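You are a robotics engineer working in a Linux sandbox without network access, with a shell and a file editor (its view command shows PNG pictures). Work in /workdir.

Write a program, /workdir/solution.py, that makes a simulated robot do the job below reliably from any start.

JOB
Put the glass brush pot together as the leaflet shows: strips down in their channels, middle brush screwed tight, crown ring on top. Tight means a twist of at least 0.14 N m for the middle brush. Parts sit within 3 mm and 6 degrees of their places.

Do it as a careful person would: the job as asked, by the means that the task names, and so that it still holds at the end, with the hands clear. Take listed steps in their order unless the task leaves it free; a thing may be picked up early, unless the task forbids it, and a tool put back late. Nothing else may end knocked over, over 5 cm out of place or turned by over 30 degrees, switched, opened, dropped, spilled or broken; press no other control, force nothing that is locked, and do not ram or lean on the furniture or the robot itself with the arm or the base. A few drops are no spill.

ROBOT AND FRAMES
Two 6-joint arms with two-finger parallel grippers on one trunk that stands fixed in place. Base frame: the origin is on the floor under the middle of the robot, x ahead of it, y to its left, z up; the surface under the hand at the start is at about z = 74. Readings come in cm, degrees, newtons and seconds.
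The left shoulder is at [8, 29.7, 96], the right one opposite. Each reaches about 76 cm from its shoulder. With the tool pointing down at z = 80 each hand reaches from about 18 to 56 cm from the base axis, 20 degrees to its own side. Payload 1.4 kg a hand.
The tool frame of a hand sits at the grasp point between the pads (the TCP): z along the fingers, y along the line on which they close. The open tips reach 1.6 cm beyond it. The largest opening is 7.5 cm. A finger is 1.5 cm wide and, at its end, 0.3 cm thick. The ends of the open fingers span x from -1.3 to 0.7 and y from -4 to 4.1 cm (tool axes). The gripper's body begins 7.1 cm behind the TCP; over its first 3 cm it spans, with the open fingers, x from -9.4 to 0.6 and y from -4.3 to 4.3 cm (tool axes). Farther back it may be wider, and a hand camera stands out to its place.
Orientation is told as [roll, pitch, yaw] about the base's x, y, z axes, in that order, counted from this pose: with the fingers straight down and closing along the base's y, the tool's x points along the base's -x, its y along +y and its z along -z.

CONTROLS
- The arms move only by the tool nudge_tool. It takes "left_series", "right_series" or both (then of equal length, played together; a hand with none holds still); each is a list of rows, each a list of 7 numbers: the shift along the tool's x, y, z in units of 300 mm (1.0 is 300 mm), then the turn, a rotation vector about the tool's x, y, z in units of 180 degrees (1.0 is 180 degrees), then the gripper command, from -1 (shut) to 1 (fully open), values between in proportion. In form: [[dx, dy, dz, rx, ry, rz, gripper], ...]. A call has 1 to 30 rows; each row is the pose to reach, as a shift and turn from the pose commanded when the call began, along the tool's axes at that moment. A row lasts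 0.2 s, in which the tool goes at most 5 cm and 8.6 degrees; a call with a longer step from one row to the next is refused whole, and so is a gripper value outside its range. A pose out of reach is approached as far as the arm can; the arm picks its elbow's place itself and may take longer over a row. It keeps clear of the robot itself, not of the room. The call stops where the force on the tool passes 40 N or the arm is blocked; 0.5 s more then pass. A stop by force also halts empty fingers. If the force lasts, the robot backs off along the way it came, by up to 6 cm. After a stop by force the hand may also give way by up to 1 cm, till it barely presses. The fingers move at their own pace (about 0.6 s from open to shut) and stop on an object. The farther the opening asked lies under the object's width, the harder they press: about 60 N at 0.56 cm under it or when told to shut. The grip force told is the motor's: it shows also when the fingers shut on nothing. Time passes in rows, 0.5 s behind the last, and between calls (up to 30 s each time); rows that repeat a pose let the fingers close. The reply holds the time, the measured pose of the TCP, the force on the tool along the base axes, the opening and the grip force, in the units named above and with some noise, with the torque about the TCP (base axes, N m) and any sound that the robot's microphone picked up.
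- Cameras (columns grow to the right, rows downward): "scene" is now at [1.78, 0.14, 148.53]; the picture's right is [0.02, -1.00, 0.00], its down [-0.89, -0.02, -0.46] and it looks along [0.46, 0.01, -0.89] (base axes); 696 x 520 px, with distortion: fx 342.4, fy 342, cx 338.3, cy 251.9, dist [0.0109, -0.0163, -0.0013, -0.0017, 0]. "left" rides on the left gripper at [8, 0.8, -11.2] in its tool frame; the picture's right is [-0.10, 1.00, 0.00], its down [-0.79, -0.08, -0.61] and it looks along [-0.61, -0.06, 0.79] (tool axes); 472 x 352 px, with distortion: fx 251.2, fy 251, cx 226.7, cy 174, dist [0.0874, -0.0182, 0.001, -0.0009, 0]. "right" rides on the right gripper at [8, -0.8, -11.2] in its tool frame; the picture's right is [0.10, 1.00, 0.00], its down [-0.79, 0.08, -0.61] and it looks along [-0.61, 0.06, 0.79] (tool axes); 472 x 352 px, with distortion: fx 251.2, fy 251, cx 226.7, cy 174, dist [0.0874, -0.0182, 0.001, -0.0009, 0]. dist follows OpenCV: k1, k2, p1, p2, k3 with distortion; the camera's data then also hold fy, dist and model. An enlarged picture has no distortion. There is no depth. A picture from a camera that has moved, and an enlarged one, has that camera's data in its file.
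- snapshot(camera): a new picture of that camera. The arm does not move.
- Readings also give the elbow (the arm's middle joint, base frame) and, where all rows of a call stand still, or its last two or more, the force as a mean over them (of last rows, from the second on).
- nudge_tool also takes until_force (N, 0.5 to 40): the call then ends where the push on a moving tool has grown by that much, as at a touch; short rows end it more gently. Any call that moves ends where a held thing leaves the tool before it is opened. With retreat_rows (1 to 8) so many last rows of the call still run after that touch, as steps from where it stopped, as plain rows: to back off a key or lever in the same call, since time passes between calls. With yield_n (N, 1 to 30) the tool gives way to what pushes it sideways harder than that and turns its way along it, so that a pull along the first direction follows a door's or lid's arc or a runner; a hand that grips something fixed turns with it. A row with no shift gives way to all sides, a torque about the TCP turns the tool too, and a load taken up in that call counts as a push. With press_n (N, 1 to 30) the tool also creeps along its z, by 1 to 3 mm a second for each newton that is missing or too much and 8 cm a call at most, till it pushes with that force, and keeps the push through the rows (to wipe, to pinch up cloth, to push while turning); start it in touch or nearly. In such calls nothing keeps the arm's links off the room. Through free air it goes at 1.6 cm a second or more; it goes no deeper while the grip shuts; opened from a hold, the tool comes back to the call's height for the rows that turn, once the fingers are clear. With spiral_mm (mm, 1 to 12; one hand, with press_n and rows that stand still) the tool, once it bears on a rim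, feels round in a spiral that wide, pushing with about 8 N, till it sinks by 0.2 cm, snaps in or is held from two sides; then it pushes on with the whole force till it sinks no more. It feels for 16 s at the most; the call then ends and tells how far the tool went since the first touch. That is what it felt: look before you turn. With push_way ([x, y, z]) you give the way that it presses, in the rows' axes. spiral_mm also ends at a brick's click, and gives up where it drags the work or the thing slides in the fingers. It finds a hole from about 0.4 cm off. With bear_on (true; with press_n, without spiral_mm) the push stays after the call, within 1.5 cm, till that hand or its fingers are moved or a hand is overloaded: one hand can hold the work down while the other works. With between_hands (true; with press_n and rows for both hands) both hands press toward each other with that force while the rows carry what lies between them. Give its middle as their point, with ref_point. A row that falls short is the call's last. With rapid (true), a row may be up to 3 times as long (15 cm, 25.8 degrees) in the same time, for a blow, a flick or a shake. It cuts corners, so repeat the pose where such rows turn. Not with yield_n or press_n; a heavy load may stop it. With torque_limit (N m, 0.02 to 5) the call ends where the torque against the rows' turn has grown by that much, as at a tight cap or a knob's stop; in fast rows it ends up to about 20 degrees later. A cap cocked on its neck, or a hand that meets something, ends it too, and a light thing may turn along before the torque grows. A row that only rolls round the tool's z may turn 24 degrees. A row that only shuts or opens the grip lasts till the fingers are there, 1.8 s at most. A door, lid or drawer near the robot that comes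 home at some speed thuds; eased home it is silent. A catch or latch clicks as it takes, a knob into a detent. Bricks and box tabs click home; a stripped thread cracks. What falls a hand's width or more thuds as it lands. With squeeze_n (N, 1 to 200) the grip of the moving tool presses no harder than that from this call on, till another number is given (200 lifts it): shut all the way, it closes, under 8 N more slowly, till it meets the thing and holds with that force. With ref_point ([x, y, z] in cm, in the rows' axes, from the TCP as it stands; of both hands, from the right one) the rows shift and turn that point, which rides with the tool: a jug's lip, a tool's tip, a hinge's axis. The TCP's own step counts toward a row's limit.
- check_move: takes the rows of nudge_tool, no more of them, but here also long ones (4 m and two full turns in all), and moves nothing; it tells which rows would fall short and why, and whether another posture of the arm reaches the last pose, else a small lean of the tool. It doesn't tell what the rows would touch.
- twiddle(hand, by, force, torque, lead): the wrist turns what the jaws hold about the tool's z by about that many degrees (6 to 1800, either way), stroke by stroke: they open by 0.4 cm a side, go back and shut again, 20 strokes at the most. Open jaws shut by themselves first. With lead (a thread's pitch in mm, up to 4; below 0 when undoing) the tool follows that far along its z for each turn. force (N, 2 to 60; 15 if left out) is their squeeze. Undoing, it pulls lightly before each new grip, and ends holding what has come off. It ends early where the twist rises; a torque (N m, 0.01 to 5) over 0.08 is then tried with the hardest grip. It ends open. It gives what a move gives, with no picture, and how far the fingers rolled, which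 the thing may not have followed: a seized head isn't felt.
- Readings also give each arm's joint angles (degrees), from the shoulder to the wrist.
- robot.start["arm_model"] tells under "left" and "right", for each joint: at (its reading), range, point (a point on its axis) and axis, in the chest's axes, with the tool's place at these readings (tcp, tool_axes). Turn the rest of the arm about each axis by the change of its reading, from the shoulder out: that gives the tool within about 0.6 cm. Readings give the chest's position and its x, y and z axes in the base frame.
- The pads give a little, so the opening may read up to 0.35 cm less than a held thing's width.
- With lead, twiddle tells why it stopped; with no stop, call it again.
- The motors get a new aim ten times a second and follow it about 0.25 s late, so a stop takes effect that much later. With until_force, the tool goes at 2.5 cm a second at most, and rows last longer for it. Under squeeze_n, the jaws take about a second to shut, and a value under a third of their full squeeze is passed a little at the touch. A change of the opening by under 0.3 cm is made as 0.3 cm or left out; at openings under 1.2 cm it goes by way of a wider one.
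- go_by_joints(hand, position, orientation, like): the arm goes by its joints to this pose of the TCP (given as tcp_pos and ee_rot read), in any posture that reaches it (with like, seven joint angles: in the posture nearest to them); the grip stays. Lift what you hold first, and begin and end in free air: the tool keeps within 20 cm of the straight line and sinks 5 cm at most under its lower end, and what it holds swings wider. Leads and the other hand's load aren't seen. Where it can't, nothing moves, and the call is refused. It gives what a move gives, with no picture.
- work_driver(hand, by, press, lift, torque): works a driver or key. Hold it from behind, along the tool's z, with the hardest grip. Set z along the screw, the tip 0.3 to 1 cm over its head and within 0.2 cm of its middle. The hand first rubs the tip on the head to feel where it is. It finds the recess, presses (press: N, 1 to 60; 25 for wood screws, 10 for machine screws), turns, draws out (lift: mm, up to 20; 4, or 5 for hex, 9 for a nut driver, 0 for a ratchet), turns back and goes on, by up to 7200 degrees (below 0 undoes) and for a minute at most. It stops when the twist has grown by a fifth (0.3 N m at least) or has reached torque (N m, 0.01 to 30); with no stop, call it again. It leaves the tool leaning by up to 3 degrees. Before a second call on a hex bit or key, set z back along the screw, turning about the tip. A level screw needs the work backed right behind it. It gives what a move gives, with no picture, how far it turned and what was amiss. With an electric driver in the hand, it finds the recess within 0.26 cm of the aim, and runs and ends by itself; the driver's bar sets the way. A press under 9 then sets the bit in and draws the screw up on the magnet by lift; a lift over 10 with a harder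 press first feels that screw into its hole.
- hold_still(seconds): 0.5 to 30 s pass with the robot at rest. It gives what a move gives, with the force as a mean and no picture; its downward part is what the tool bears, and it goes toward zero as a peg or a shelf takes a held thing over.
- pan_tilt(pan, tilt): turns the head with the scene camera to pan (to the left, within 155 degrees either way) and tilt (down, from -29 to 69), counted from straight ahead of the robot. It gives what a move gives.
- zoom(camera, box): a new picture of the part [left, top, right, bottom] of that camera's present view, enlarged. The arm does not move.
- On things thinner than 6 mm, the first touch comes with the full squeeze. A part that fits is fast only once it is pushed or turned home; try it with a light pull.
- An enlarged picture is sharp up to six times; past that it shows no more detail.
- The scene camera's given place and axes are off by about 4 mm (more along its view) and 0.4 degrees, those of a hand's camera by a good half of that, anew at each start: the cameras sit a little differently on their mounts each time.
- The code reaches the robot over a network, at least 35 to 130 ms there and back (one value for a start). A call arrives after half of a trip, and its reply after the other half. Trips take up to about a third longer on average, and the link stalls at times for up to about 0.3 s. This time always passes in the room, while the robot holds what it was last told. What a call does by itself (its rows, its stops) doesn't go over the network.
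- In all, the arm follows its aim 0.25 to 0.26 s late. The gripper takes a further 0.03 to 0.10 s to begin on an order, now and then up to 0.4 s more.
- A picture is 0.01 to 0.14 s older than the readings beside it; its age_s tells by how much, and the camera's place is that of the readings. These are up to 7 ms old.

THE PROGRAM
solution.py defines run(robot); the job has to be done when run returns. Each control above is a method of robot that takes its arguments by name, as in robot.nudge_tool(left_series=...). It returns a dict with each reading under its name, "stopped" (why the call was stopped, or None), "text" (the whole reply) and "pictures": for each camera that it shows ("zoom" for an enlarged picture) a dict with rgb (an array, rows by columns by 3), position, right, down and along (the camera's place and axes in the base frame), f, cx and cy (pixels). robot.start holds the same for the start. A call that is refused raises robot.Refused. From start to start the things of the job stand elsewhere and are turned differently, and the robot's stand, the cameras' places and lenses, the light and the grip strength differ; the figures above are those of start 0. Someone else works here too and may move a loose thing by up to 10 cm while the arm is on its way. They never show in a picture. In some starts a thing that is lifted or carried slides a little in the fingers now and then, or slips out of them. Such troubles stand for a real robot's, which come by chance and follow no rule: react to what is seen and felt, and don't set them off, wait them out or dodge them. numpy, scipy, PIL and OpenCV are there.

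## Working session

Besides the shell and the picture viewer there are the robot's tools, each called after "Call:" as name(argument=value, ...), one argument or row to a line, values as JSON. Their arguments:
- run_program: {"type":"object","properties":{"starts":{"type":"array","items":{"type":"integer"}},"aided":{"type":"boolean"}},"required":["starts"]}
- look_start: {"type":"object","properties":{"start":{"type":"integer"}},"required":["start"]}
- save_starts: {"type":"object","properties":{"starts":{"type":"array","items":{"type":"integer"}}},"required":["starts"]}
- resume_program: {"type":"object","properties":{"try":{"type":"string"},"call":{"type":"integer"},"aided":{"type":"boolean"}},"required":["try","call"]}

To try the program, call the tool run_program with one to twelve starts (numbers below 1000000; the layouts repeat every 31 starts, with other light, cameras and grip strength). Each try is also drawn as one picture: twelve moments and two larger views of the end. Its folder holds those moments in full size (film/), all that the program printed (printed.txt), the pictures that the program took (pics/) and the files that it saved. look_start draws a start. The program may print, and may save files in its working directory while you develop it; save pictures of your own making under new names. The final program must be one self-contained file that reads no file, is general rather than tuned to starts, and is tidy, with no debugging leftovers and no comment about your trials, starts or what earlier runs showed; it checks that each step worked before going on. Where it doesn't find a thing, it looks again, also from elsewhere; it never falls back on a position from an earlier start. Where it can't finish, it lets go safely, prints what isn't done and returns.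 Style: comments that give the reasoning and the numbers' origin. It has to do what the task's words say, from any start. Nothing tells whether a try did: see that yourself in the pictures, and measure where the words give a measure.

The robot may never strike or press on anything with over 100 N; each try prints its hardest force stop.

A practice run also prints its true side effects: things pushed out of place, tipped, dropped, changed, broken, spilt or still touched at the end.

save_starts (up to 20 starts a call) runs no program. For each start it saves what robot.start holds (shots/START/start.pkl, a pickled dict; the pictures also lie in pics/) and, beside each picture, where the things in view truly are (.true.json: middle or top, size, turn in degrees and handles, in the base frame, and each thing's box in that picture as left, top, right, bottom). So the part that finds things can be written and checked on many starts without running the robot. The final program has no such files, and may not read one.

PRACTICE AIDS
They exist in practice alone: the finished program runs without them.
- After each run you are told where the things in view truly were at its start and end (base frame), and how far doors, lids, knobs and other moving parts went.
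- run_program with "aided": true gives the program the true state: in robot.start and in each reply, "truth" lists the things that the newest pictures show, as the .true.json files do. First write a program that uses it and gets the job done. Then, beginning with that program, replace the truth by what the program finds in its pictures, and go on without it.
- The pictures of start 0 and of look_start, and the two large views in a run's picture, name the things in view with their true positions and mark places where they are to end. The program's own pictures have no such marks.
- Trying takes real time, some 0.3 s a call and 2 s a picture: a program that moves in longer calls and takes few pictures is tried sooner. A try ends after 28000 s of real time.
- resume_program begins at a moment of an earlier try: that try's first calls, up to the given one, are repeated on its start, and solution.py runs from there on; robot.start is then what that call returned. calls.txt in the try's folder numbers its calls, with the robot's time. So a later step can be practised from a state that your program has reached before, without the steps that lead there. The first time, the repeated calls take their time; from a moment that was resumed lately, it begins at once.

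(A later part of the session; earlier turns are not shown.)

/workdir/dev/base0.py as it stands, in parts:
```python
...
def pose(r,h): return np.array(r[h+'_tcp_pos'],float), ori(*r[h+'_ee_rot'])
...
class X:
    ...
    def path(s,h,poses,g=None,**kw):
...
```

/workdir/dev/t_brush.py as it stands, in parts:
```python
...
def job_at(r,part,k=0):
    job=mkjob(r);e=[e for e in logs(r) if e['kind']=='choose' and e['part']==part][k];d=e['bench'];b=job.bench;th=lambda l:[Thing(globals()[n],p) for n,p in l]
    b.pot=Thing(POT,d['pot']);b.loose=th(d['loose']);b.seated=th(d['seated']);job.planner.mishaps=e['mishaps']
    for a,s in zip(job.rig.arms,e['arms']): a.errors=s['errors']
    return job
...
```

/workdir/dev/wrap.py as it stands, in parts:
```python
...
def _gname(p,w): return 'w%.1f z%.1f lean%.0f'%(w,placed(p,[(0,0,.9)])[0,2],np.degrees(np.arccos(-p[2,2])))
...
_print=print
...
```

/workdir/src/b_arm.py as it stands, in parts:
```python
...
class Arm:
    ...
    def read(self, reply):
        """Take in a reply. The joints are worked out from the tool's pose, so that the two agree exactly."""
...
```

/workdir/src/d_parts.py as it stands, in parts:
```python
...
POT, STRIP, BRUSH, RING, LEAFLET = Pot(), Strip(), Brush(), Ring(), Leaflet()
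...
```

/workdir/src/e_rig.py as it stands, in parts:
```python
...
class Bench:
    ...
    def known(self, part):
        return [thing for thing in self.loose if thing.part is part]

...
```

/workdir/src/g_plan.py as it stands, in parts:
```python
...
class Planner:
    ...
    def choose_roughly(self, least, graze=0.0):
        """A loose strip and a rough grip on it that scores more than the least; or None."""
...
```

```bash
cd /workdir && wc -l src/*.py && cat mk.sh && cat src/g_plan.py
```

```text
   197 src/a_geometry.py
   185 src/b_arm.py
   411 src/c_vision.py
   284 src/d_parts.py
   285 src/e_rig.py
   402 src/f_survey.py
   294 src/g_plan.py
   351 src/h_job.py
  2409 total
#!/bin/bash
cat src/[a-z]_*.py "$@" > solution.py; python -c "import solution"


# ---------------------------------------------------------------- choosing grips

STANDOFF = 6.0  # a hand comes to a grip, and leaves it, this far along its fingers
LIFT = 7.0      # takes a part over the holders, and the brush off its peg
WIDE = 4.0      # the fingers open this much more than its width to leave a part on the table
SWEEP = 6.0     # length of a stroke that pushes a strip along the table
HANDY = 36.0    # this far from its foot, an arm can close its hand from all sides
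HOVER = 2.0     # above its entry a part is first looked at


class Hold:
    """An arm's grip on a part, and how wide its fingers open for it."""

    def __init__(self, arm, pose, width, opening):
        self.arm, self.pose, self.width, self.opening = arm, pose, width, opening


class Planner:
    """Rates grips by the room that they leave. Scores are points, and -inf where a grip can't be had."""

    def __init__(self, rig):
        self.rig, self.bench = rig, rig.bench
        self.mishaps = []  # tool poses at which something went wrong
        self.places_known = {}

    def gaps(self, arm, tools, openings, blocks):
        """The arm's least gap at each pose; beyond the fingers it has to keep 0.6 cm more."""
        balls = arm.balls(arm.solve(tools), np.broadcast_to(openings, tools.shape[:-2]))
        balls[..., 3] += 0.6 * (balls[..., 3] > 1)
        return np.minimum(room(blocks, balls), own_gap(balls) + 1.2)

    def ease(self, arm, tools):
        """Up to three points for joints far from their ends all along a way (the second axis)."""
        least = joint_room(arm.solve(tools)).min(1)
        return np.where(least > 3, np.minimum(least, 15) / 5, -np.inf)

    def dread(self, tools):
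        """Points off for being near an earlier mishap."""
        points = np.zeros(tools.shape[:-2])
        for mishap in self.mishaps:
            cm, degrees = distance(mishap, tools)
            points += 3 * np.exp(-(cm / 3) ** 2 - (degrees / 35) ** 2)
        return points

    def picks(self, arm, thing, grips, graze=0.0):
        """For each of the grips, the score of picking the thing up, and the best way to do so.

        The fingers may be wider than their room by the graze.
        """
        part, blocks = thing.part, self.bench.blocks(without=thing)
        poses = (part.turns[:, None] @ grips.poses).reshape(-1, 4, 4)
        tools, widths = thing.pose @ poses, np.tile(grips.widths, len(part.turns))
        way = tools[:, None] @ shift(z=-np.array([0, 1.5, 3.5, STANDOFF]))
        scores = self.ease(arm, np.concatenate([way, shift(z=LIFT) @ tools[:, None]], 1))
        scores[room([], placed_balls(tools, hand_balls(widths))) < 0] = -np.inf
        # The fingers open as wide as there is room for, by up to 1.2 cm a side, with 0.4 to spare.
        spare, live = np.zeros(len(tools)), np.flatnonzero(scores > -np.inf)
        for side in (0.2, 0.6, 1.1, 1.6):
            gaps = self.gaps(arm, way[live], widths[live, None] + 2 * side, blocks).min(1, initial=9)
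            if side == 0.2:
                scores[live] += 5 * np.minimum(gaps, 0.35)
            live = live[gaps > (-graze if side < 1 else 0)]
            spare[live] = side
        scores = np.where(spare > 0.2, scores + 2.5 * spare - self.dread(tools) - 6 * thing.doubt, -np.inf)
        # What lies under something else had better wait.
        above = [block for other in self.bench.loose if other is not thing for block in other.blocks]
        if room(above, placed_balls(shift(z=np.array([1.5, 3.0])) @ thing.pose, part.balls)).min() < -0.2:
            scores -= 4
        # Between equals, the nearer arm takes it.
        scores -= length(thing.pose[:3, 3] - arm.foot[:3, 3]) / 40
        count = len(grips.poses)
        best = scores.reshape(-1, count).argmax(0) * count + np.arange(count)
        holds = [Hold(arm, poses[k], widths[k], widths[k] + 2 * max(spare[k] - 0.4, 0.4)) for k in best]
        return scores[best] - grips.costs, holds

    def places(self, arm, part, seats, poses, widths):
        """For seats (rows) and grips (columns), the score of putting the part in, and the height to let go at."""
        heights = np.unique(np.minimum([0.0, 0.7, 1.5, 2.5, 4.0, 6.0], part.drop))
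        blocks = self.bench.blocks(loose=False)
        if part is RING:
            blocks.append(tube(-1.6, 1.6, Pot.FLOOR, Pot.KNOB).at(self.bench.pot.pose))
        tools = (seats[:, None] @ poses).reshape(-1, 4, 4)
        widths = np.tile(widths, len(seats))
        way = shift(z=np.linspace(part.drop, part.entry + HOVER + 0.5, 3)) @ tools[:, None]
        scores, release = np.full((2, len(tools)), -np.inf)
        ease = self.ease(arm, way)
        live = np.flatnonzero(ease > -np.inf)
        live = live[self.gaps(arm, way[live], widths[live, None], blocks).min(1, initial=9) > 0.2]
        for height in heights[::-1]:
            out = shift(z=height) @ tools[live, None] @ shift(z=-np.array([0, 2.0, STANDOFF]))
            points = np.minimum(ease[live], self.ease(arm, out))
            live, out, points = (values[points > -np.inf] for values in (live, out, points))
            free = self.gaps(arm, out, widths[live, None] + 1.2, blocks).min(1, initial=9) > 0.15
            live = live[free]
            scores[live], release[live] = points[free] - 0.5 * height, height
        # It helps if the head sees the entry past the hand.
        for index in np.flatnonzero(scores > -np.inf) if part is STRIP else ():
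            entry = placed(seats[index // len(poses)], [(0, 0, part.entry), (0, 0, part.entry + 3)])
            scores[index] -= blocked(self.rig.head[:3, 3], entry, arm.balls(arm.solve(way[index, -1]), 2.0)).mean()
        return scores.reshape(len(seats), -1), release.reshape(len(seats), -1)

    def all_places(self, arm, part):
        """places for all seats and grips of a part; they are worked out anew only if the pot has moved."""
        seats, grips = self.bench.pot.pose @ part.seats, part.grips
        key = arm, part, self.bench.pot.pose.tobytes()
        if key not in self.places_known:
            self.places_known[key] = self.places(arm, part, seats, grips.poses, grips.widths)[0]
        return self.places_known[key] - self.dread(seats[:, None] @ grips.poses)

    def onward(self, arm, part, free, passes):
        """all_places for the free seats, if a strip may change hands so many times first, at four points each."""
        scores, grips = self.all_places(arm, part)[free], part.grips
        if part is not STRIP or not passes:
            return scores
        others = self.onward(self.rig.other(arm), part, free, passes - 1) - grips.costs
        return np.maximum(scores, np.where(grips.partners, others[:, None], -np.inf).max(2) - 4)

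    def prospects(self, thing, free):
        """For each of the free seats, the best score of getting a loose thing there, and the hold to begin with."""
        totals, holds = [], []
        for arm in self.rig.arms:
            scores, its_holds = self.picks(arm, thing, thing.part.grips)
            # At worst, it is laid down at a better place and picked up anew.
            totals.append(scores + np.maximum(self.onward(arm, thing.part, free, 2), -12))
            holds += its_holds
        totals = np.hstack(totals)
        return totals.max(1), [holds[index] for index in totals.argmax(1)]

    def choose(self, part, free):
        """Which loose part to take next, how, and for which of the free seats; None if none can be gripped."""
        things = self.bench.known(part)
        if not things:
            return None
        scores, holds = zip(*(self.prospects(thing, free) for thing in things))
        # Seats are dealt out so that the sum is best, and then the surest pair goes first.
        table = np.maximum(scores, -50)
        row, column = max(zip(*linear_sum_assignment(table, maximize=True)), key=lambda pair: table[pair])
        return (things[row], holds[row][column], free[column]) if table[row, column] > -50 else None

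    def choose_roughly(self, least, graze=0.0):
        """A loose strip and a rough grip on it that scores more than the least; or None."""
        choice = None
        for thing in self.bench.known(STRIP):
            for arm in self.rig.arms:
                scores, holds = self.picks(arm, thing, STRIP.rough_grips, graze)
                if scores.max() > least:
                    least, choice = scores.max(), (thing, holds[scores.argmax()])
        return choice

    def sweeps(self, arm, thing):
        """Scores and poses (start, middle, end) of random strokes by which shut fingers push a strip into reach."""
        blocks, balls = self.bench.blocks(without=thing), placed_balls(thing.pose, STRIP.balls)
        x, y, _ = balls[:, :3].mean(0) - arm.foot[:3, 3]
        outward = np.degrees(np.arctan2(y, x))
        spots, heights, askew, slants, turns, rolls = self.rig.random.uniform(
            (1.5, 0.6, -50, 0, -50, -120), (11.5, 1.5, 50, 65, 50, 120), (6000, 6)).T
        ways = spin(Z, outward + askew + 180 * (np.hypot(x, y) > HANDY))[:, :3, X]
        tips = placed(thing.pose, np.outer(spots, UP) + (STRIP.middle[X], 0, 0))
        tips[:, Z] = thing.corners[:, Z].min() + heights
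        attitudes = spin(Z, outward + turns) @ spin(Y, -slants) @ spin(Z, rolls) @ TOOL_DOWN
        tools = shift(*tips.T) @ attitudes @ shift(z=-FINGERTIP)
        # The fingers come down as near behind the strip as they can without touching it.
        behind, near = np.full(len(tools), 1.5), np.ones(len(tools), bool)
        for _ in range(12):
            hands = placed_balls((shift(*-behind * ways.T) @ tools)[near], hand_balls(0.0))
            near[near] = room(thing.blocks, hands, 0) < 0.4
            behind += 0.4 * near
        strokes = shift(*(np.array([0, SWEEP / 2, SWEEP]) - behind[:, None]) * ways.T[..., None]) @ tools[:, None]
        points = self.ease(arm, np.concatenate([strokes, shift(z=LIFT) @ strokes], 1))
        live = np.flatnonzero((points > -np.inf) & ~near)
        # Pushed off its middle, a rod also turns: its radius of gyration is 3.7 cm.
        levers = (spots[live, None] - STRIP.middle[Z]) / 3.7
        moves = (SWEEP - 1) * (1 + levers * (STRIP.balls[:, Z] - STRIP.middle[Z]) / 3.7) / (1 + levers ** 2)
        moved = balls + moves[..., None] * np.c_[ways, 0 * spots][live, None]
        left = room(blocks, moved, 0)
        gaps = self.gaps(arm, strokes[live], 0.0, blocks).min(1, initial=9)
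        # The lower and nearer the fingertips, the surer they catch the strip.
        scores = points[live] + np.minimum(left, 2) + 2 * np.minimum(gaps, 1) - behind[live] - 2 * heights[live]
        # The strip mustn't be pushed into anything, close to the table's edge, or along its own length.
        free = (gaps > 0.2) & (left > min(room(blocks, balls, 0), 0) - 0.1)
        free &= self.bench.inside(moved.mean(1)) > min(self.bench.inside(balls.mean(0)), 6)
        free &= abs(ways[live] @ thing.pose[:3, Z]) < 0.7
        return (scores - self.dread(strokes[live, 0]))[free], strokes[live[free]]

    def choose_sweep(self):
        """A loose strip, an arm, and the start and end of its best stroke; or None."""
        best, choice = -np.inf, None
        for thing in self.bench.known(STRIP):
            for arm in self.rig.arms:
                scores, strokes = self.sweeps(arm, thing)
                if scores.max(initial=-np.inf) > best:
                    best, choice = scores.max(), (thing, arm, *strokes[scores.argmax(), ::2])
        return choice

    def seat_for(self, arm, free, wanted):
        """The seat that the arm can put its part in as it holds it, and the height to let go at; or None."""
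        seats = self.bench.pot.pose @ arm.part.seats[free]
        scores, release = self.places(arm, arm.part, seats, inverse(arm.grasp)[None], np.array([arm.gap]))
        scores = scores[:, 0] - self.dread(seats @ inverse(arm.grasp)) + 2 * (np.array(free) == wanted)
        best = scores.argmax()
        # A strip that is held poorly for all seats is better passed on.
        return (free[best], release[best, 0]) if scores[best] > (-2 if arm.part is STRIP else -np.inf) else None

    def meeting(self, giver, free, wanted, passes):
        """Where the giver is to hold its part, and how the other hand takes it there; None if that leads to no seat."""
        part, taker, grips = giver.part, self.rig.other(giver), giver.part.grips
        scores = self.onward(taker, part, free, passes - 1) + 2 * (np.array(free) == wanted)[:, None]
        scores = scores.max(0) - grips.costs
        # While one hand is shut on the part, the other needs room to come, shut, open and go.
        out, opened = shift(z=-np.array([0, 0, 2.0, STANDOFF])), np.array([0, 2.4, 2.4, 2.4])
        given = placed_balls(inverse(giver.grasp) @ out, hand_balls(giver.gap + opened))
        coming = placed_balls(grips.poses[:, None] @ out, hand_balls(grips.widths[:, None] + opened))
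        for balls in (given, coming):
            balls[..., 3] += 0.5 * (balls[..., 3] > 1)
        gaps = np.array([min(ball_gap(given[0], balls).min(), ball_gap(given, balls[0]).min()) for balls in coming])
        scores = np.where(gaps > 0.5, scores + np.minimum(gaps, 2.5), -np.inf)
        # The hands meet low over the table and well within its edges, in case the part falls, and not over the pot.
        random, blocks, out = self.rig.random, self.bench.blocks(), out[1::2]
        middles = random.uniform((32, -12, TABLE + 10), (56, 32, TABLE + 26), (15000, 3))
        middles = middles[length((middles - self.bench.pot.pose[:3, 3])[:, :2]) > 14]
        middles = middles[self.bench.inside(middles) > 6]
        poses = frame(Rotation.random(len(middles), random).as_matrix(), middles) @ shift(*-part.middle)
        giving = self.ease(giver, (poses @ inverse(giver.grasp))[:, None] @ out)
        giving += np.minimum(self.bench.inside(middles), 16) / 3 - middles[:, Z] / 15
        poses, giving = poses[giving > -np.inf], giving[giving > -np.inf]
        for grip in [grip for grip in np.argsort(-scores)[:60] if scores[grip] > -np.inf]:
            tools = poses @ grips.poses[grip]
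            points = giving + self.ease(taker, tools[:, None] @ out) - self.dread(tools)
            for best in [best for best in np.argsort(-points)[:40] if points[best] > -np.inf]:
                arms = [arm.balls(arm.solve(tool @ out), 4.0)
                        for arm, tool in ((giver, poses[best] @ inverse(giver.grasp)), (taker, tools[best]))]
                apart = min(ball_gap(a[:, None, :11], b).min() for a, b in (arms, arms[::-1]))
                clear = min(room(blocks, np.vstack(arms)).min(), room(blocks, placed_balls(poses[best], part.balls)))
                if min(apart, clear, own_gap(np.vstack(arms)).min() + 2) > 2.5:
                    return poses[best], Hold(taker, grips.poses[grip], grips.widths[grip], grips.widths[grip] + 2.4)
        return None

    def resting_places(self, arm, tilt):
        """Random poses of the arm's part 1 cm above the table, tilted off a rest by up to so much, and their scores."""
        part, random, blocks, count = arm.part, self.rig.random, self.bench.blocks(), 12000
        rests = [rest for rest in part.rests if part is RING or rest[Z, Z] < 0.1]
        # Anywhere in the band that the head sees and the hands reach from above.
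        x, y, heading, pitch = random.uniform((31, -45, 0, -tilt), (56, 45, 360, tilt), (count, 4)).T
        poses = shift(x, y) @ spin(Z, heading) @ spin(Y, pitch) @ random.choice(rests, count)
        poses = poses @ random.choice(part.turns, count) @ shift(*-part.middle)
        poses[:, Z, 3] += TABLE + 1.0 - placed(poses, part.corners)[..., Z].min(-1)
        tools = poses @ inverse(arm.grasp)
        way = np.stack([tools, tools @ shift(z=-STANDOFF), shift(z=LIFT) @ tools], 1)
        # The fingers are side by side, and open so wide that a part can't stay wedged between them.
        live = (self.ease(arm, way) > 1) & (abs(tools[:, Z, Y]) < 0.35)
        # As it is let go, a part may roll or topple by 4 cm.
        within = self.bench.inside(placed(poses, part.corners)).min(1)
        live = np.flatnonzero(live & (within > 4))[:1000]
        loads = placed_balls(shift(z=np.array([0, LIFT])) @ poses[live, None], part.balls)
        gaps = np.minimum(self.gaps(arm, way[live], arm.gap + WIDE, blocks) * 3, room(blocks, loads, 0).min(1)[:, None])
        live, gaps = live[(gaps > 0).all(1)], gaps[(gaps > 0).all(1)].min(1)
        away = length(np.c_[x, y][live] - arm.foot[:2, 3])
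        return poses[live], np.minimum(gaps, 4) + np.minimum(within[live], 10) / 2 - abs(away - HANDY) / 4

    def resting_place(self, arm, free):
        """The tool's pose that lays the arm's part down, where it is easily got to a free seat."""
        def prospect(pose):
            return max(self.prospects(Thing(arm.part, shift(z=-1.0) @ pose), free)[0].max(), -50)

        # A hand that holds a part lengthwise can't lay it flat; one end then has to touch down first.
        for tilt in (0, 30, 60):
            poses, points = self.resting_places(arm, tilt)
            if len(poses):
                best = max(np.argsort(-points)[:12], key=lambda index: points[index] + prospect(poses[index]))
                return poses[best] @ inverse(arm.grasp)
        raise Setback(f"there is no place to lay the {arm.part.name} down")

    def stroke(self, brush):
        """The arm that can turn the seated brush farthest at one go, and its tool's poses along that stroke."""
        grips, blocks, strokes = BRUSH.knob_grips, self.bench.blocks(without=brush), []
        clockwise = shift(z=BRUSH.THREAD / 2) @ self.bench.pot.pose @ BRUSH.seats[::-1]
        for arm in self.rig.arms:
            for grip, cost in zip(grips.poses, grips.costs):
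                tools = clockwise @ grip
                way = tools[:, None] @ shift(z=-np.array([0, STANDOFF]))
                points = self.ease(arm, way) - self.dread(tools)
                live = np.flatnonzero(points > -np.inf)
                points[live[self.gaps(arm, way[live], 5.5, blocks).min(1, initial=9) < 0.3]] = -np.inf
                for steps in (12, 9, 6, 4):
                    windows = (np.arange(len(tools))[:, None] + np.arange(steps + 1)) % len(tools)
                    best = windows[points[windows].min(1).argmax()]
                    # The steeper the hand, the smaller the circle that it has to go round.
                    strokes.append((points[best].min() + steps - 3 * cost - 2 * grip[2, 2], arm, tools[best]))
        score, arm, tools = max(strokes, key=lambda stroke: stroke[0])
        if score == -np.inf:
            raise Setback("no hand can turn the middle brush")
        return arm, tools
```

```bash
cd /workdir && cat dev/wrap.py && cat dev/t_brush.py
```

```text
# ---- development wrapper
import pickle, time as _time, traceback
np.set_printoptions(precision=2,suppress=True,linewidth=200)
_LOG=[];_T0=_time.time();_C0=_time.process_time();_STATE={'calls':0,'truth':None,'t':0,'pics':0}
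def say(*a):
    line=f'[{_STATE["calls"]} t{_STATE["t"]:.0f} r{_time.time()-_T0:.0f} c{_time.process_time()-_C0:.0f}] '+' '.join(f'{x:.2f}' if isinstance(x,(float,np.floating)) else str(x) for x in a)
    open('trace.txt','a').write(line+'\n')
def _pack(p): return dict(rgb=p.raw,f=p.focal,cx=p.centre[0],cy=p.centre[1],pose=p.pose.copy(),balance=p.balance,blockers=p.blockers,joints=p.joints,play=p.play,n=p.n)
_pinit=Picture.__init__
def _init(self,data,pose,balance,blockers):
    _pinit(self,data,pose,balance,blockers);self.raw=cv2.imencode('.jpg',np.asarray(data['rgb']),[cv2.IMWRITE_JPEG_QUALITY,98,cv2.IMWRITE_JPEG_SAMPLING_FACTOR,cv2.IMWRITE_JPEG_SAMPLING_FACTOR_444])[1];self.balance=balance;self.n=_STATE['calls']
Picture.__init__=_init
def keep(kind,**kw):
    with open('log.pkl','ab') as f: pickle.dump(dict(kind=kind,n=_STATE['calls'],truth=_STATE['truth'],**kw),f)
class _Proxy:
    def __init__(s,r): s._r=r;s.start=r.start;s.Refused=r.Refused
    def __getattr__(s,name):
        f=getattr(s._r,name)
        def g(**kw):
            r=f(**kw);_STATE['calls']+=1;_STATE['t']=r.get('t',_STATE['t'])
            if r.get('truth'): _STATE['truth']=r['truth']
            extra=[l for l in r['text'].split('\n') if l.strip() and l.split(':')[0] not in r and 'allow a turn' not in l and 'pics/' not in l and not l.startswith(('chest','head pan'))]
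            if name not in('zoom','snapshot') and (r.get('stopped') or extra): say('   !',name,r.get('stopped'),' | '.join(extra)[:300])
            _STATE['last']=r
            return r
        return g
def _things(ts): return [(_name(t.part),t.pose.copy()) for t in ts]
def _name(p): return [k for k in('POT','STRIP','BRUSH','RING','LEAFLET','STRIP_TRAY','RING_TRAY') if globals()[k] is p][0]
def _bench(b): return dict(pot=b.pot.pose,furniture=_things(b.furniture),cloth=[(c.low,c.high) for c in b.cloth],loose=_things(b.loose),seated=_things(b.seated))
def _state(rig): return dict(bench=_bench(rig.bench),head=rig.head,arms=[dict(errors=a.errors,joints=a.joints,aim=a.aim,gap=a.gap,opening=a.opening,grasp=a.grasp,part=a.part and _name(a.part),mount=a.mount,play=a.play) for a in rig.arms])
def _hook(cls,name):
    def deco(f):
        old=getattr(cls,name)
        setattr(cls,name,lambda self,*a,**k:f(old,self,*a,**k))
    return deco
def _tw(a,b):
    t=to_twist(inverse(a)@b);return f'{t[:3]} {np.degrees(t[3:]).round(1)}'
def _gname(p,w): return 'w%.1f z%.1f lean%.0f'%(w,placed(p,[(0,0,.9)])[0,2],np.degrees(np.arccos(-p[2,2])))
@_hook(Arm,'read')
def _(old,self,reply):
    old(self,reply);self.force=np.array(reply[self.name+'_contact_force']);self.torque=np.array(reply[self.name+'_wrist_torque'])
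@_hook(Arm,'calibrate')
def _(old,self,picture,pot,seen,cov):
    old(self,picture,pot,seen,cov)
    keep('cal',arm=self.name,sighting=self.sightings[-1],pot=pot)
    if len(self.sightings)>4: say('cal',self.name,len(self.sightings),'before',_tw(pot,seen),'after',_tw(pot,self.camera(picture.joints,picture.play)@inverse(picture.pose)@seen))
@_hook(Surveyor,'locate')
def _(old,self,rough,pictures):
    f=old(self,rough,pictures)
    keep('locate',part=_name(rough.part),rough=rough.pose,pictures=[_pack(p) for p in pictures],bench=_bench(self.bench),pose=f and f.pose,seen=f and f.seen)
    say('located',_name(rough.part),*([None] if f is None else (placed(f.pose,[rough.part.middle])[0],'z',f.pose[:3,2],'x',f.pose[:3,0],'share',f.share,'like',f.likeness)))
    return f
@_hook(Surveyor,'recognise')
def _(old,self,part,pictures,expected,covariance,*a,**k):
    f=old(self,part,pictures,expected,covariance,*a,**k)
    keep('recognise',part=_name(part),expected=expected,covariance=covariance,pictures=[_pack(p) for p in pictures],pose=f.pose,seen=f.seen,**_state(self.rig))
    say('  recog',_name(part),_tw(expected,f.pose),'share',f.share,f.counts,'like',f.likeness,'sd',np.sqrt(np.diag(f.covariance))[:3])
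    return f
@_hook(Rig,'send')
def _(old,self,arm,path,**k):
    aim,q=arm.aim.copy(),arm.joints.copy();s=old(self,arm,path,**k)
    keep('send',arm=arm.name,aim0=aim,q0=q,path=np.array(path),q=arm.joints.copy(),force=arm.force,torque=arm.torque,gap=arm.gap,opening=arm.opening,stopped=s,options=k,held=bool(arm.part),t=_STATE['t'])
    return s
@_hook(Rig,'reach')
def _(old,self,arm,tool,*a,**k):
    n=_STATE['calls'];_STATE['miss']=[]
    try: return old(self,arm,tool,*a,**k)
    finally: say('  reach',arm.name,_STATE['calls']-n,'calls, off',(arm.tool-tool)[:3,3],distance(arm.tool,tool)[1],'F',arm.force,'misses',_STATE['miss'])
@_hook(Job,'take')
def _(old,self,hold,thing,rough=False):
    say('TAKE','ROUGH roll %.0f'%np.degrees(np.arctan2(hold.pose[1,1],hold.pose[0,1])) if rough else '',hold.arm.name,_name(thing.part),placed(thing.pose,[thing.part.middle])[0],_gname(hold.pose,hold.width),'open',hold.opening,'q',hold.arm.solve(thing.pose@hold.pose).round())
    keep('take',hold=hold.pose,pose=thing.pose,**_state(self.rig))
    old(self,hold,thing,rough);say('  gap',hold.arm.gap)
    if rough: self.rig.picture(hold.arm,thing.corners,2.0)
@_hook(Job,'enter')
def _(old,self,arm,entry):
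    _STATE['entry']=entry
    try: r=old(self,arm,entry);say('  ENTERED' if r else '  MISSED');return r
    finally: _STATE['entry']=None
@_hook(Rig,'steer')
def _(old,self,arm,tool):
    spot=arm.grasp if arm.part else np.eye(4);_STATE.setdefault('miss',[]).append(round(float(distance(tool@spot,arm.tool@spot)[0]),2))
    r=old(self,arm,tool)
    if _STATE.get('entry') is not None: say('    step',(inverse(_STATE['entry'])@arm.tool@arm.grasp)[:3,3])
    return r
@_hook(Planner,'choose')
def _(old,self,part,free):
    keep('choose',part=_name(part),free=list(free),mishaps=list(self.mishaps),**_state(self.rig));return old(self,part,free)
@_hook(Surveyor,'sight_pot')
def _(old,self,arm,picture):
    r=old(self,arm,picture)
    if r is None: say('  POT NOT SEEN',arm.name);keep('nopot',pictures=[_pack(picture)],**_state(self.rig))
    return r
def _tr(word):
    return [{k:v for k,v in t.items() if k not in('box','size','boxes')} for t in (_STATE['truth'] or []) if word in str(t.get('name',t))]

def _b(word): return [(t['centre'],t['yaw'],t['tilt']) for t in (_STATE['truth'] or []) if word in t['name']]
def _terr(rig,part,pose):
    T=[t for t in (_STATE['truth'] or []) if part.name in t['name']];P=[t for t in (_STATE['truth'] or []) if t['name']=='brush pot']
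    if not T or not P: return ''
    c=placed(pose,[part.middle])[0];c[:2]+=np.array(P[0]['centre'][:2])-rig.bench.pot.pose[:2,3]
    return min((c-t['centre'] for t in T),key=length)
@_hook(Surveyor,'see_held')
def _(old,self,arm,*a):
    r=old(self,arm,*a);say('  held off seat',_tw(_STATE['seat'],r[0].pose),'vs truth',_terr(self.rig,arm.part,r[0].pose));return r
@_hook(Job,'put_in')
def _(old,self,arm,seat,release):
    say('LINE UP',arm.name,seat[:3,3],'q',arm.solve(shift(z=arm.part.entry)@seat@inverse(arm.grasp)).round())
    _STATE['seat']=shift(z=arm.part.entry)@seat;old(self,arm,seat,release);say('  released at',release)
_search=search
def search(model,pictures,expected,*a):
    f=_search(model,pictures,expected,*a)
    if model is not POT:
        _STATE.setdefault('seats',[]).append('%.2f/%d/%.2f'%(f.share,f.count,(inverse(expected)@f.pose)[2,3]));_STATE['seatpic']=pictures[0]
    return f
@_hook(Surveyor,'find_seated')
def _(old,self,part):
    _STATE['seats']=[];r=old(self,part);say('SEATS',part.name,r,*_STATE['seats']);keep('seats',part=_name(part),pictures=[_pack(_STATE['seatpic'])],**_state(self.rig));return r
@_hook(Job,'lay_down')
def _(old,self): say('LAY DOWN');return old(self)
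_print=print
def print(*a): say('PRINT',*a);_print(*a)
_run=run
def run(robot):
    try: _run(_Proxy(robot))
    except Exception: say(traceback.format_exc());raise
    finally: say('done')
@_hook(Surveyor,'pot_now')
def _(old,self,sh):
    global fit
    _fit=fit;got=[]
    def f2(*a,**k): got.append(_fit(*a,**k));return got[-1]
    fit=f2
    try: r=old(self,sh)
    finally: fit=_fit
    say('  pot now',_tw(self.bench.pot.pose,got[0].pose),'share',got[0].share,'tried',got[0].tried);return r

@_hook(Surveyor,'find_table')
def _(old,self,wide): old(self,wide);say('EDGES',np.round(self.bench.edges,1))
@_hook(Job,'lower')
def _(old,self,arm,seat,release): old(self,arm,seat,release);say('  lowered to',(inverse(seat)@arm.tool@arm.grasp)[:3,3],'for',release,'F',arm.force)
@_hook(Job,'sweep')
def _(old,self,thing,arm,start,end):
    say('SWEEP',arm.name,placed(thing.pose,[STRIP.middle])[0],'z',thing.pose[:3,2],'tip',placed(inverse(thing.pose)@start,[(0,0,1.6)])[0],'way',(end-start)[:3,3],'dir',start[:3,2],'q',arm.solve(start).round())
    old(self,thing,arm,start,end)
import sys
__name__='x';exec(open('/workdir/dev/fake.py').read())
def job_at(r,part,k=0):
    job=mkjob(r);e=[e for e in logs(r) if e['kind']=='choose' and e['part']==part][k];d=e['bench'];b=job.bench;th=lambda l:[Thing(globals()[n],p) for n,p in l]
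    b.pot=Thing(POT,d['pot']);b.loose=th(d['loose']);b.seated=th(d['seated']);job.planner.mishaps=e['mishaps']
    for a,s in zip(job.rig.arms,e['arms']): a.errors=s['errors']
    return job
if len(sys.argv)>1 and sys.argv[0].endswith('t_brush.py'):
  for r in sys.argv[1:]:
    job=job_at(r,'BRUSH');p=job.planner;t=job.bench.known(BRUSH)[0];g=BRUSH.grips
    _print(r,t.pose[:3,3],t.pose[:3,2],[(_name(f.part),f.pose[:2,3]) for f in job.bench.furniture])
    for arm in job.rig.arms:
        s,h=p.picks(arm,t,g);o=p.all_places(arm,BRUSH).max(0)
        for k in range(len(s)):
            if s[k]>-np.inf or (arm.name=='right' and o[k]>-np.inf): _print('  ',arm.name,_gname(g.poses[k],3),'pick %.1f place %.1f'%(s[k],o[k]))
```

```bash
cd /workdir && cat src/h_job.py
```

```text
# ---------------------------------------------------------------- the job

# The stop on torque counts from the start of a stroke, where the reading is off by up to 0.1 N m;
# 0.3 leaves the 0.14 that is asked for well behind even then.
TIGHT = 0.3
ROUGH_LEAST = 2.5  # a rough grip of fewer points is shallow and has little room to open
FUMBLES = 3  # a part that has failed to go in so often as it is held gets a fresh start on the table


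class Job:
    """The steps of the leaflet, each checked before the next."""

    def __init__(self, robot):
        self.bench = Bench()
        self.rig = Rig(robot, self.bench)
        self.surveyor, self.planner = Surveyor(self.rig), Planner(self.rig)
        self.attempt = None  # the tool's pose that the present step is after
        self.fumbles = 0     # how often the part now held has been tried
        self.free = []       # the seats that are left for it
        self.undone = ["strips down in their channels", "middle brush on its post", "middle brush tight",
                       "crown ring on top"]

    def do(self):
        """Each step is allowed a few setbacks for every part that it handles."""
        self.persist(self.surveyor.settle_in, 3)
        # These two are in the arms' way from the start.
        for part in (BRUSH, RING):
            self.persist(lambda: self.surveyor.update(part, 1), 3)
        for step, setbacks in ((lambda: self.fit_all(STRIP), 20), (lambda: self.fit_all(BRUSH), 8),
                               (self.tighten, 4), (lambda: self.fit_all(RING), 8)):
            self.persist(step, setbacks)
            self.undone.pop(0)

    def persist(self, step, setbacks):
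        """Do a step, mending so many setbacks on the way."""
        for count in range(setbacks + 1):
            try:
                if count:
                    self.draw_back()
                return step()
            # A picture that shows next to nothing may also leave a fit without a solution, which is a ValueError.
            except (Setback, ValueError) as why:
                print(f"Setback: {why}.")
                if count == setbacks:
                    raise Impasse from why
                if self.attempt is not None:
                    self.planner.mishaps.append(self.attempt)
                    self.attempt = None

    @property
    def holder(self):
        return next((arm for arm in self.rig.arms if arm.part), None)

    def draw_back(self):
        """After a setback: lift a held part clear, take empty hands off what they are at, and park them."""
        rig = self.rig
        for arm in sorted(rig.arms, key=lambda arm: arm.part is not None):
            if arm.part:
                self.lift(arm, 0)
            elif arm.engaged:
                self.let_go(arm)
        for arm in rig.arms:
            if self.holder and not arm.part:
                rig.travel(arm, arm.parked)

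    def check_plan(self, part, tool):
        """A way is known to be free only near the pose that it was planned for: 2 cm, or 12 degrees at 10 cm."""
        cm, degrees = distance(self.attempt, tool)
        if cm > 2.0 or degrees > 12:
            raise Setback(f"the {part.name} has slid in the fingers")

    def take(self, hold, thing, rough=False):
        """Close a hand on a thing, which lies on the table or is in the other hand."""
        rig, arm, part = self.rig, hold.arm, thing.part
        self.attempt, arm.opening = thing.pose @ hold.pose, hold.opening
        rig.travel(arm, arm.solve(self.attempt @ shift(z=-STANDOFF)))
        # The look takes out the arm's errors, and shows whether the thing is still there.
        pose, giver = self.surveyor.last_look(arm, thing), rig.other(arm)
        if giver.part:
            giver.grasp = inverse(giver.tool) @ pose
            self.check_plan(part, pose @ hold.pose)
        elif part.apart(pose, thing.pose) > 1.8:
            raise Setback(f"the {part.name} has been moved")
        # A rough grip turns the strip onto any of its widths as it closes; a full squeeze would flip it away.
        widths, squeeze = ((0.2, 3.1), 20) if rough else ((hold.width, hold.width), 200)
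        self.close_on(arm, pose @ hold.pose, widths, squeeze)
        arm.part, giver.part = part, None
        arm.grasp = inverse(part.squared(hold.pose, arm.gap) if rough else hold.pose)

    def close_on(self, arm, tool, widths, squeeze):
        """From the standoff, go in along the fingers and shut them on something between two widths."""
        rig, arm.engaged = self.rig, True
        rig.reach(arm, tool @ shift(z=-2.5), (0.25, 0.2, 0.5))
        rig.reach(arm, tool, 0.15, pace=1.0)
        rig.grip(arm, 0, squeeze_n=squeeze)
        # The pads give by up to 0.35.
        if not max(widths[0] - 0.5, EMPTY) < arm.gap < widths[1] + 0.35:
            raise Setback(f"the fingers closed to {arm.gap:.1f} cm on something {widths[1]:.1f} cm wide")

    def let_go(self, arm, by=1.4):
        """Open the fingers a little and draw them back."""
        arm.part = None
        if arm.opening == 0:
            self.rig.grip(arm, arm.gap + by)
        arm.engaged = False
        self.rig.line(arm, arm.tool @ shift(z=-STANDOFF))

    def lift(self, arm, height):
        """Raise the held part by that much, and in any case off the table and out of the pot."""
        held = Thing(arm.part, arm.tool @ arm.grasp)
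        clear = Pot.RIM + (Pot.POST if arm.part is not STRIP else 0) + HOVER if self.bench.in_pot(held) else TABLE + 5
        height = max(height, clear - held.corners[:, Z].min())
        if height > 0.3 and self.rig.line(arm, shift(z=height) @ arm.tool):
            raise Setback(f"the {arm.part.name} didn't come along")

    def pick_up(self, part):
        """Take the loose part that is easiest to get to one of the free seats; tell which seat, if one is meant."""
        planner = self.planner
        for _ in range(5):
            self.surveyor.update(part, min(len(self.free), part.count))
            choice = planner.choose(part, self.free)
            if choice:
                self.fetch(*choice[:2])
                return choice[2]
            if part is STRIP:
                choice = planner.choose_roughly(ROUGH_LEAST)
                sweep = None if choice else planner.choose_sweep()
                if sweep:
                    self.sweep(*sweep)
                    continue
                choice = choice or planner.choose_roughly(-np.inf)
            if choice:
                self.fetch(*choice, rough=True)
                return None
            # Perhaps they were seen wrongly: they are searched for anew.
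            self.bench.loose = [thing for thing in self.bench.loose if thing.part is not part]
        print(f"No {part.name} is to be found within reach.")
        raise Impasse

    def sweep(self, thing, arm, start, end):
        """Push a strip along the table with shut fingers. Where it ends up is left to the next look."""
        rig, arm.opening, self.attempt = self.rig, 0.0, start
        rig.travel(rig.other(arm), rig.other(arm).parked)
        rig.travel(arm, arm.solve(shift(z=LIFT) @ start))
        self.bench.loose.remove(thing)
        arm.engaged = True
        rig.reach(arm, shift(z=2.5) @ start, 0.3)
        rig.reach(arm, start, 0.3, pace=1.0)
        rig.line(arm, end, pace=0.7)
        rig.line(arm, shift(z=LIFT) @ end)
        arm.engaged = False

    def fetch(self, thing, hold, rough=False):
        """Take a loose thing and lift it. If that fails, it may have shifted, and is searched for anew."""
        self.rig.travel(self.rig.other(hold.arm), self.rig.other(hold.arm).parked)
        try:
            self.take(hold, thing, rough)
        finally:
            self.bench.loose.remove(thing)
        self.fumbles = 0
        self.lift(hold.arm, LIFT)

    def pass_on(self, pose, hold):
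        """Hold the part out at that pose, and give it to the other hand."""
        rig, giver = self.rig, self.holder
        rig.travel(giver, giver.solve(pose @ inverse(giver.grasp)))
        self.take(hold, Thing(giver.part, giver.tool @ giver.grasp))
        self.let_go(giver, 2.2)
        rig.travel(giver, giver.parked)

    def get_ready(self, wanted):
        """Pass a strip from hand to hand till it is held fit for a seat; tell that seat and the release height."""
        for passes in (3, 2, 1, 0):
            choice = self.planner.seat_for(self.holder, self.free, wanted)
            if choice or not passes or self.holder.part is not STRIP:
                return choice
            meeting = self.planner.meeting(self.holder, self.free, wanted, passes)
            if not meeting:
                return None
            self.pass_on(*meeting)

    def lay_down(self):
        """Put the held part on the table, where it can be picked up with a better grip."""
        rig, arm = self.rig, self.holder
        tool = self.planner.resting_place(arm, self.free)
        rig.travel(arm, arm.solve(shift(z=LIFT) @ tool))
        rig.line(arm, tool, pace=1.0)
        self.let_go(arm, WIDE)

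    def fit_all(self, part):
        """Fill the part's seats. Which are filled is never taken on trust, but seen anew after each part."""
        for _ in range(3 * part.count + 2):
            free = self.surveyor.find_seated(part)
            if not free:
                return
            # What is round may go on at any of its turns.
            self.free = free if part is STRIP else list(range(len(part.seats)))
            wanted = None if self.holder else self.pick_up(part)
            self.fumbles += 1
            choice = self.get_ready(wanted) if self.fumbles <= FUMBLES else None
            if choice:
                self.put_in(self.holder, self.bench.pot.pose @ part.seats[choice[0]], choice[1])
            else:
                self.lay_down()
        raise Setback(f"the {part.name} doesn't stay in its place")

    def line_up(self, arm, seat):
        """Bring the part to 0.6 cm above its entry, and on the seat's axis as two cameras see it."""
        goal, tolerance = shift(z=arm.part.entry + 0.6) @ seat, np.r_[arm.part.capture, 0.25]
        for _ in range(5):
            self.check_plan(arm.part, seat @ inverse(arm.grasp))
            self.rig.reach(arm, goal @ inverse(arm.grasp), 0.7 * tolerance, pace=0.7)
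            miss = to_twist(inverse(goal) @ self.surveyor.see_held(arm, (MEASURED, GRIPPED, SLID))[0].pose)
            if (abs(miss) < np.r_[1.3 * tolerance, np.radians((1.5, 1.5, 2.5))]).all():
                return
        raise Setback(f"the {arm.part.name} doesn't come to rest over its place")

    def enter(self, arm, entry):
        """Lower the lined-up part about 2 cm past its entry, and tell whether it has gone in."""
        rig, part, grasp = self.rig, arm.part, arm.grasp

        def offset():
            return (inverse(entry) @ arm.tool @ grasp)[:3, 3]

        # A joint that sticks takes the part aside, so it is steered in short steps till it is caught.
        # Should it stand on the rim instead, these steps press the soft arm on with 6 N at most.
        pushes = 0
        for _ in range(16):
            *aside, height = offset()
            if height < -0.25 or pushes == 7:
                break
            push = height > 0.55 or (np.abs(aside) < 1.3 * np.array(part.capture)).all()
            rig.steer(arm, shift(z=height - 0.4 * push) @ entry @ inverse(grasp))
            pushes += push
        if offset()[Z] >= -0.25:
            return False
        # A strip may bind where its taper ends; a second push then takes it through.
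        for _ in range(2):
            if offset()[Z] > -1.3 and rig.line(arm, shift(z=-2.2) @ entry @ inverse(grasp), 0.6):
                return False
        seen = (inverse(entry) @ self.surveyor.see_held(arm, (GRIPPED, SLID))[0].pose)[:3, 3]
        if seen[Z] > -1.1 or (abs(seen[:2]) > part.astray).any():
            return False
        # The grasp was measured better while all of the part was in view.
        arm.grasp = grasp
        return True

    def lower(self, arm, seat, release):
        """Take the entered part down by 2 cm a call, so that the command never runs far ahead of one that catches."""
        def height():
            return (inverse(seat) @ arm.tool @ arm.grasp)[Z, 3]

        lead, calls = arm.aim - arm.joints, int(abs(height() - release) / 2) + 1
        for heights in np.linspace(height(), release, 3 * calls + 1)[1:].reshape(calls, 3):
            stopped = self.rig.send(arm, lead + arm.solve(shift(z=heights) @ seat @ inverse(arm.grasp)))
            # Friction alone leaves the hand up to 1.3 behind.
            lag = height() - heights[-1]
            if stopped or (lag > 1.5 and height() > arm.part.entry - 5):
                raise Setback(f"the {arm.part.name} met something on its way in")
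            # This far in, it binds only because the hand cants it, and slides home once it is let go.
            if lag > 1.5:
                self.rig.line(arm, shift(z=lag) @ arm.tool)
                return

    def put_in(self, arm, seat, release):
        """Enter the part, lower it to the release height and let it slide home."""
        rig, part = self.rig, arm.part
        self.attempt, entry = seat @ inverse(arm.grasp), shift(z=part.entry) @ seat
        rig.travel(arm, arm.solve(shift(z=HOVER) @ entry @ inverse(arm.grasp)))
        self.surveyor.check_pot()
        for _ in range(2):
            self.surveyor.measure_grasp(arm, seat)
            self.line_up(arm, seat)
            self.surveyor.check_pot()
            if self.enter(arm, entry):
                break
            self.lift(arm, 0)
        else:
            raise Setback(f"the {part.name} missed its place")
        self.lower(arm, seat, release + (BRUSH.THREAD if part is BRUSH else 0))
        self.let_go(arm)
        self.bench.seated.append(Thing(part, seat))
        self.attempt = None

    def tighten(self):
        """Turn the knob clockwise stroke by stroke, till a stroke with a fresh grip is stopped by the torque at once.

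        A hand can't stand upright over the pot, so it goes round the post's axis aslant.
        """
        self.fit_all(BRUSH)
        rig, pot = self.rig, self.bench.pot.pose
        brush = next(thing for thing in self.bench.seated if thing.part is BRUSH)
        arm, tools = self.planner.stroke(brush)
        span, width = 10 * (len(tools) - 1), BRUSH.knob_grips.widths[0]

        def go_round(degrees, down, pace, **options):
            start, lead = arm.tool, arm.aim - arm.joints

            def way(shares):
                screw = shift(z=-down * np.minimum(4 * shares, 1)) @ spin(Z, degrees * shares)
                return lead + arm.solve(pot @ screw @ inverse(pot) @ start)

            return rig.glide(arm, way, pace, **options), distance(start, arm.tool)[1]

        self.attempt, arm.opening = tools[0], width + 2.4
        rig.travel(arm, arm.solve(tools[0] @ shift(z=-STANDOFF)))
        self.surveyor.check_pot()
        # 25 N on the knob's 3 cm carry well over the twist that is needed.
        self.close_on(arm, tools[0], (width, width), 25)
        # The thread is about three turns long; five are allowed for.
        for _ in range(5 * 360 // span):
            # Aimed 0.3 lower, the soft arm bears on the thread with about 1 N.
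            stopped, turned = go_round(-span, 0.3, 3, torque_limit=TIGHT)
            if stopped and "torque" not in stopped:
                raise Setback(f"the hand was stopped as it turned the knob ({stopped})")
            # The soft wrist winds up by as much as 15 degrees before the twist is reached.
            if stopped and turned < 20:
                break
            rig.grip(arm, width + 2.4)
            go_round(turned, 0, 6)
            rig.reach(arm, tools[0], 0.2)
            rig.grip(arm, 0)
        else:
            raise Setback("the middle brush doesn't get tight")
        self.let_go(arm, 2.4)
        self.attempt = None
        self.surveyor.find_seated(BRUSH)
        heights = [thing.pose[Z, 3] - Pot.RIM - Pot.FLOOR for thing in self.bench.seated if thing.part is BRUSH]
        if not heights or heights[0] > 0.25:
            raise Setback("the middle brush is tight before it is down")

    def wind_up(self):
        """Leave nothing in the hands, and the hands clear of everything."""
        for step in (self.draw_back, self.lay_down, self.rig.park):
            try:
                if self.holder or step != self.lay_down:
                    step()
            except Setback as why:
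                print(f"Setback: {why}.")


def run(robot):
    job = Job(robot)
    try:
        job.do()
        print("The brush pot is put together.")
    except Impasse:
        job.wind_up()
        print("Not done: " + "; ".join(job.undone) + ".")
```

```bash
cd /workdir && cat > /tmp/e1.py <<'EOF'
import sys; sys.path.insert(0,'/workdir')
from dev.ed import *
sub('h','''                choice = choice or planner.choose_roughly(-np.inf)
''','''                # At last the fingers may even graze what is beside the strip: they taper, and the soft arm yields.
                for graze in (0.0, 0.2, 0.4, 0.6):
                    choice = choice or planner.choose_roughly(-np.inf, graze)
''')
EOF
./py /tmp/e1.py && ./mk.sh dev/wrap.py && cat > /tmp/t1.py <<'EOF'
import sys
sys.argv=['x']
exec(open('/workdir/dev/t_brush.py').read())
for k in (-1,-2,-3,-4,-5):
    job=job_at('024_start113','STRIP',k);p=job.planner
    _print(k,[t.pose[:3,3] for t in job.bench.known(STRIP)])
    for g in (0,0.2,0.4,0.6):
        c=p.choose_roughly(-np.inf,g)
        _print('  ',g,c and (c[1].arm.name,_gname(c[1].pose,c[1].width),c[1].opening))
EOF
./py /tmp/t1.py
```

```text
-1 [array([56.24, 12.24, 75.25])]
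   0 None
   0.2 ('left', 'w3.2 z3.7 lean75', np.float64(4.0444683820670795))
   0.4 ('left', 'w3.5 z3.7 lean75', np.float64(4.2576561522296235))
   0.6 ('left', 'w1.7 z0.4 lean90', np.float64(2.5053173942563776))
-2 [array([56.2 , 12.1 , 75.32])]
   0 None
   0.2 ('left', 'w3.2 z3.7 lean75', np.float64(5.64446838206708))
   0.4 ('left', 'w3.2 z3.7 lean75', np.float64(5.64446838206708))
   0.6 ('left', 'w1.7 z0.4 lean90', np.float64(2.5053173942563776))
-3 [array([56.26, 12.11, 75.35])]
   0 None
   0.2 None
   0.4 None
   0.6 ('left', 'w1.7 z0.4 lean90', np.float64(2.5053173942563776))
-4 [array([55.96, 11.92, 75.38])]
   0 None
   0.2 ('left', 'w3.2 z3.7 lean75', np.float64(5.64446838206708))
   0.4 ('left', 'w3.5 z3.7 lean75', np.float64(5.857656152229624))
   0.6 ('left', 'w3.5 z3.7 lean75', np.float64(5.857656152229624))
-5 [array([56.08, 12.06, 75.34])]
   0 None
   0.2 ('left', 'w3.2 z3.7 lean75', np.float64(5.64446838206708))
   0.4 ('left', 'w3.2 z3.7 lean75', np.float64(5.64446838206708))
   0.6 ('left', 'w3.2 z3.7 lean75', np.float64(5.64446838206708))
```

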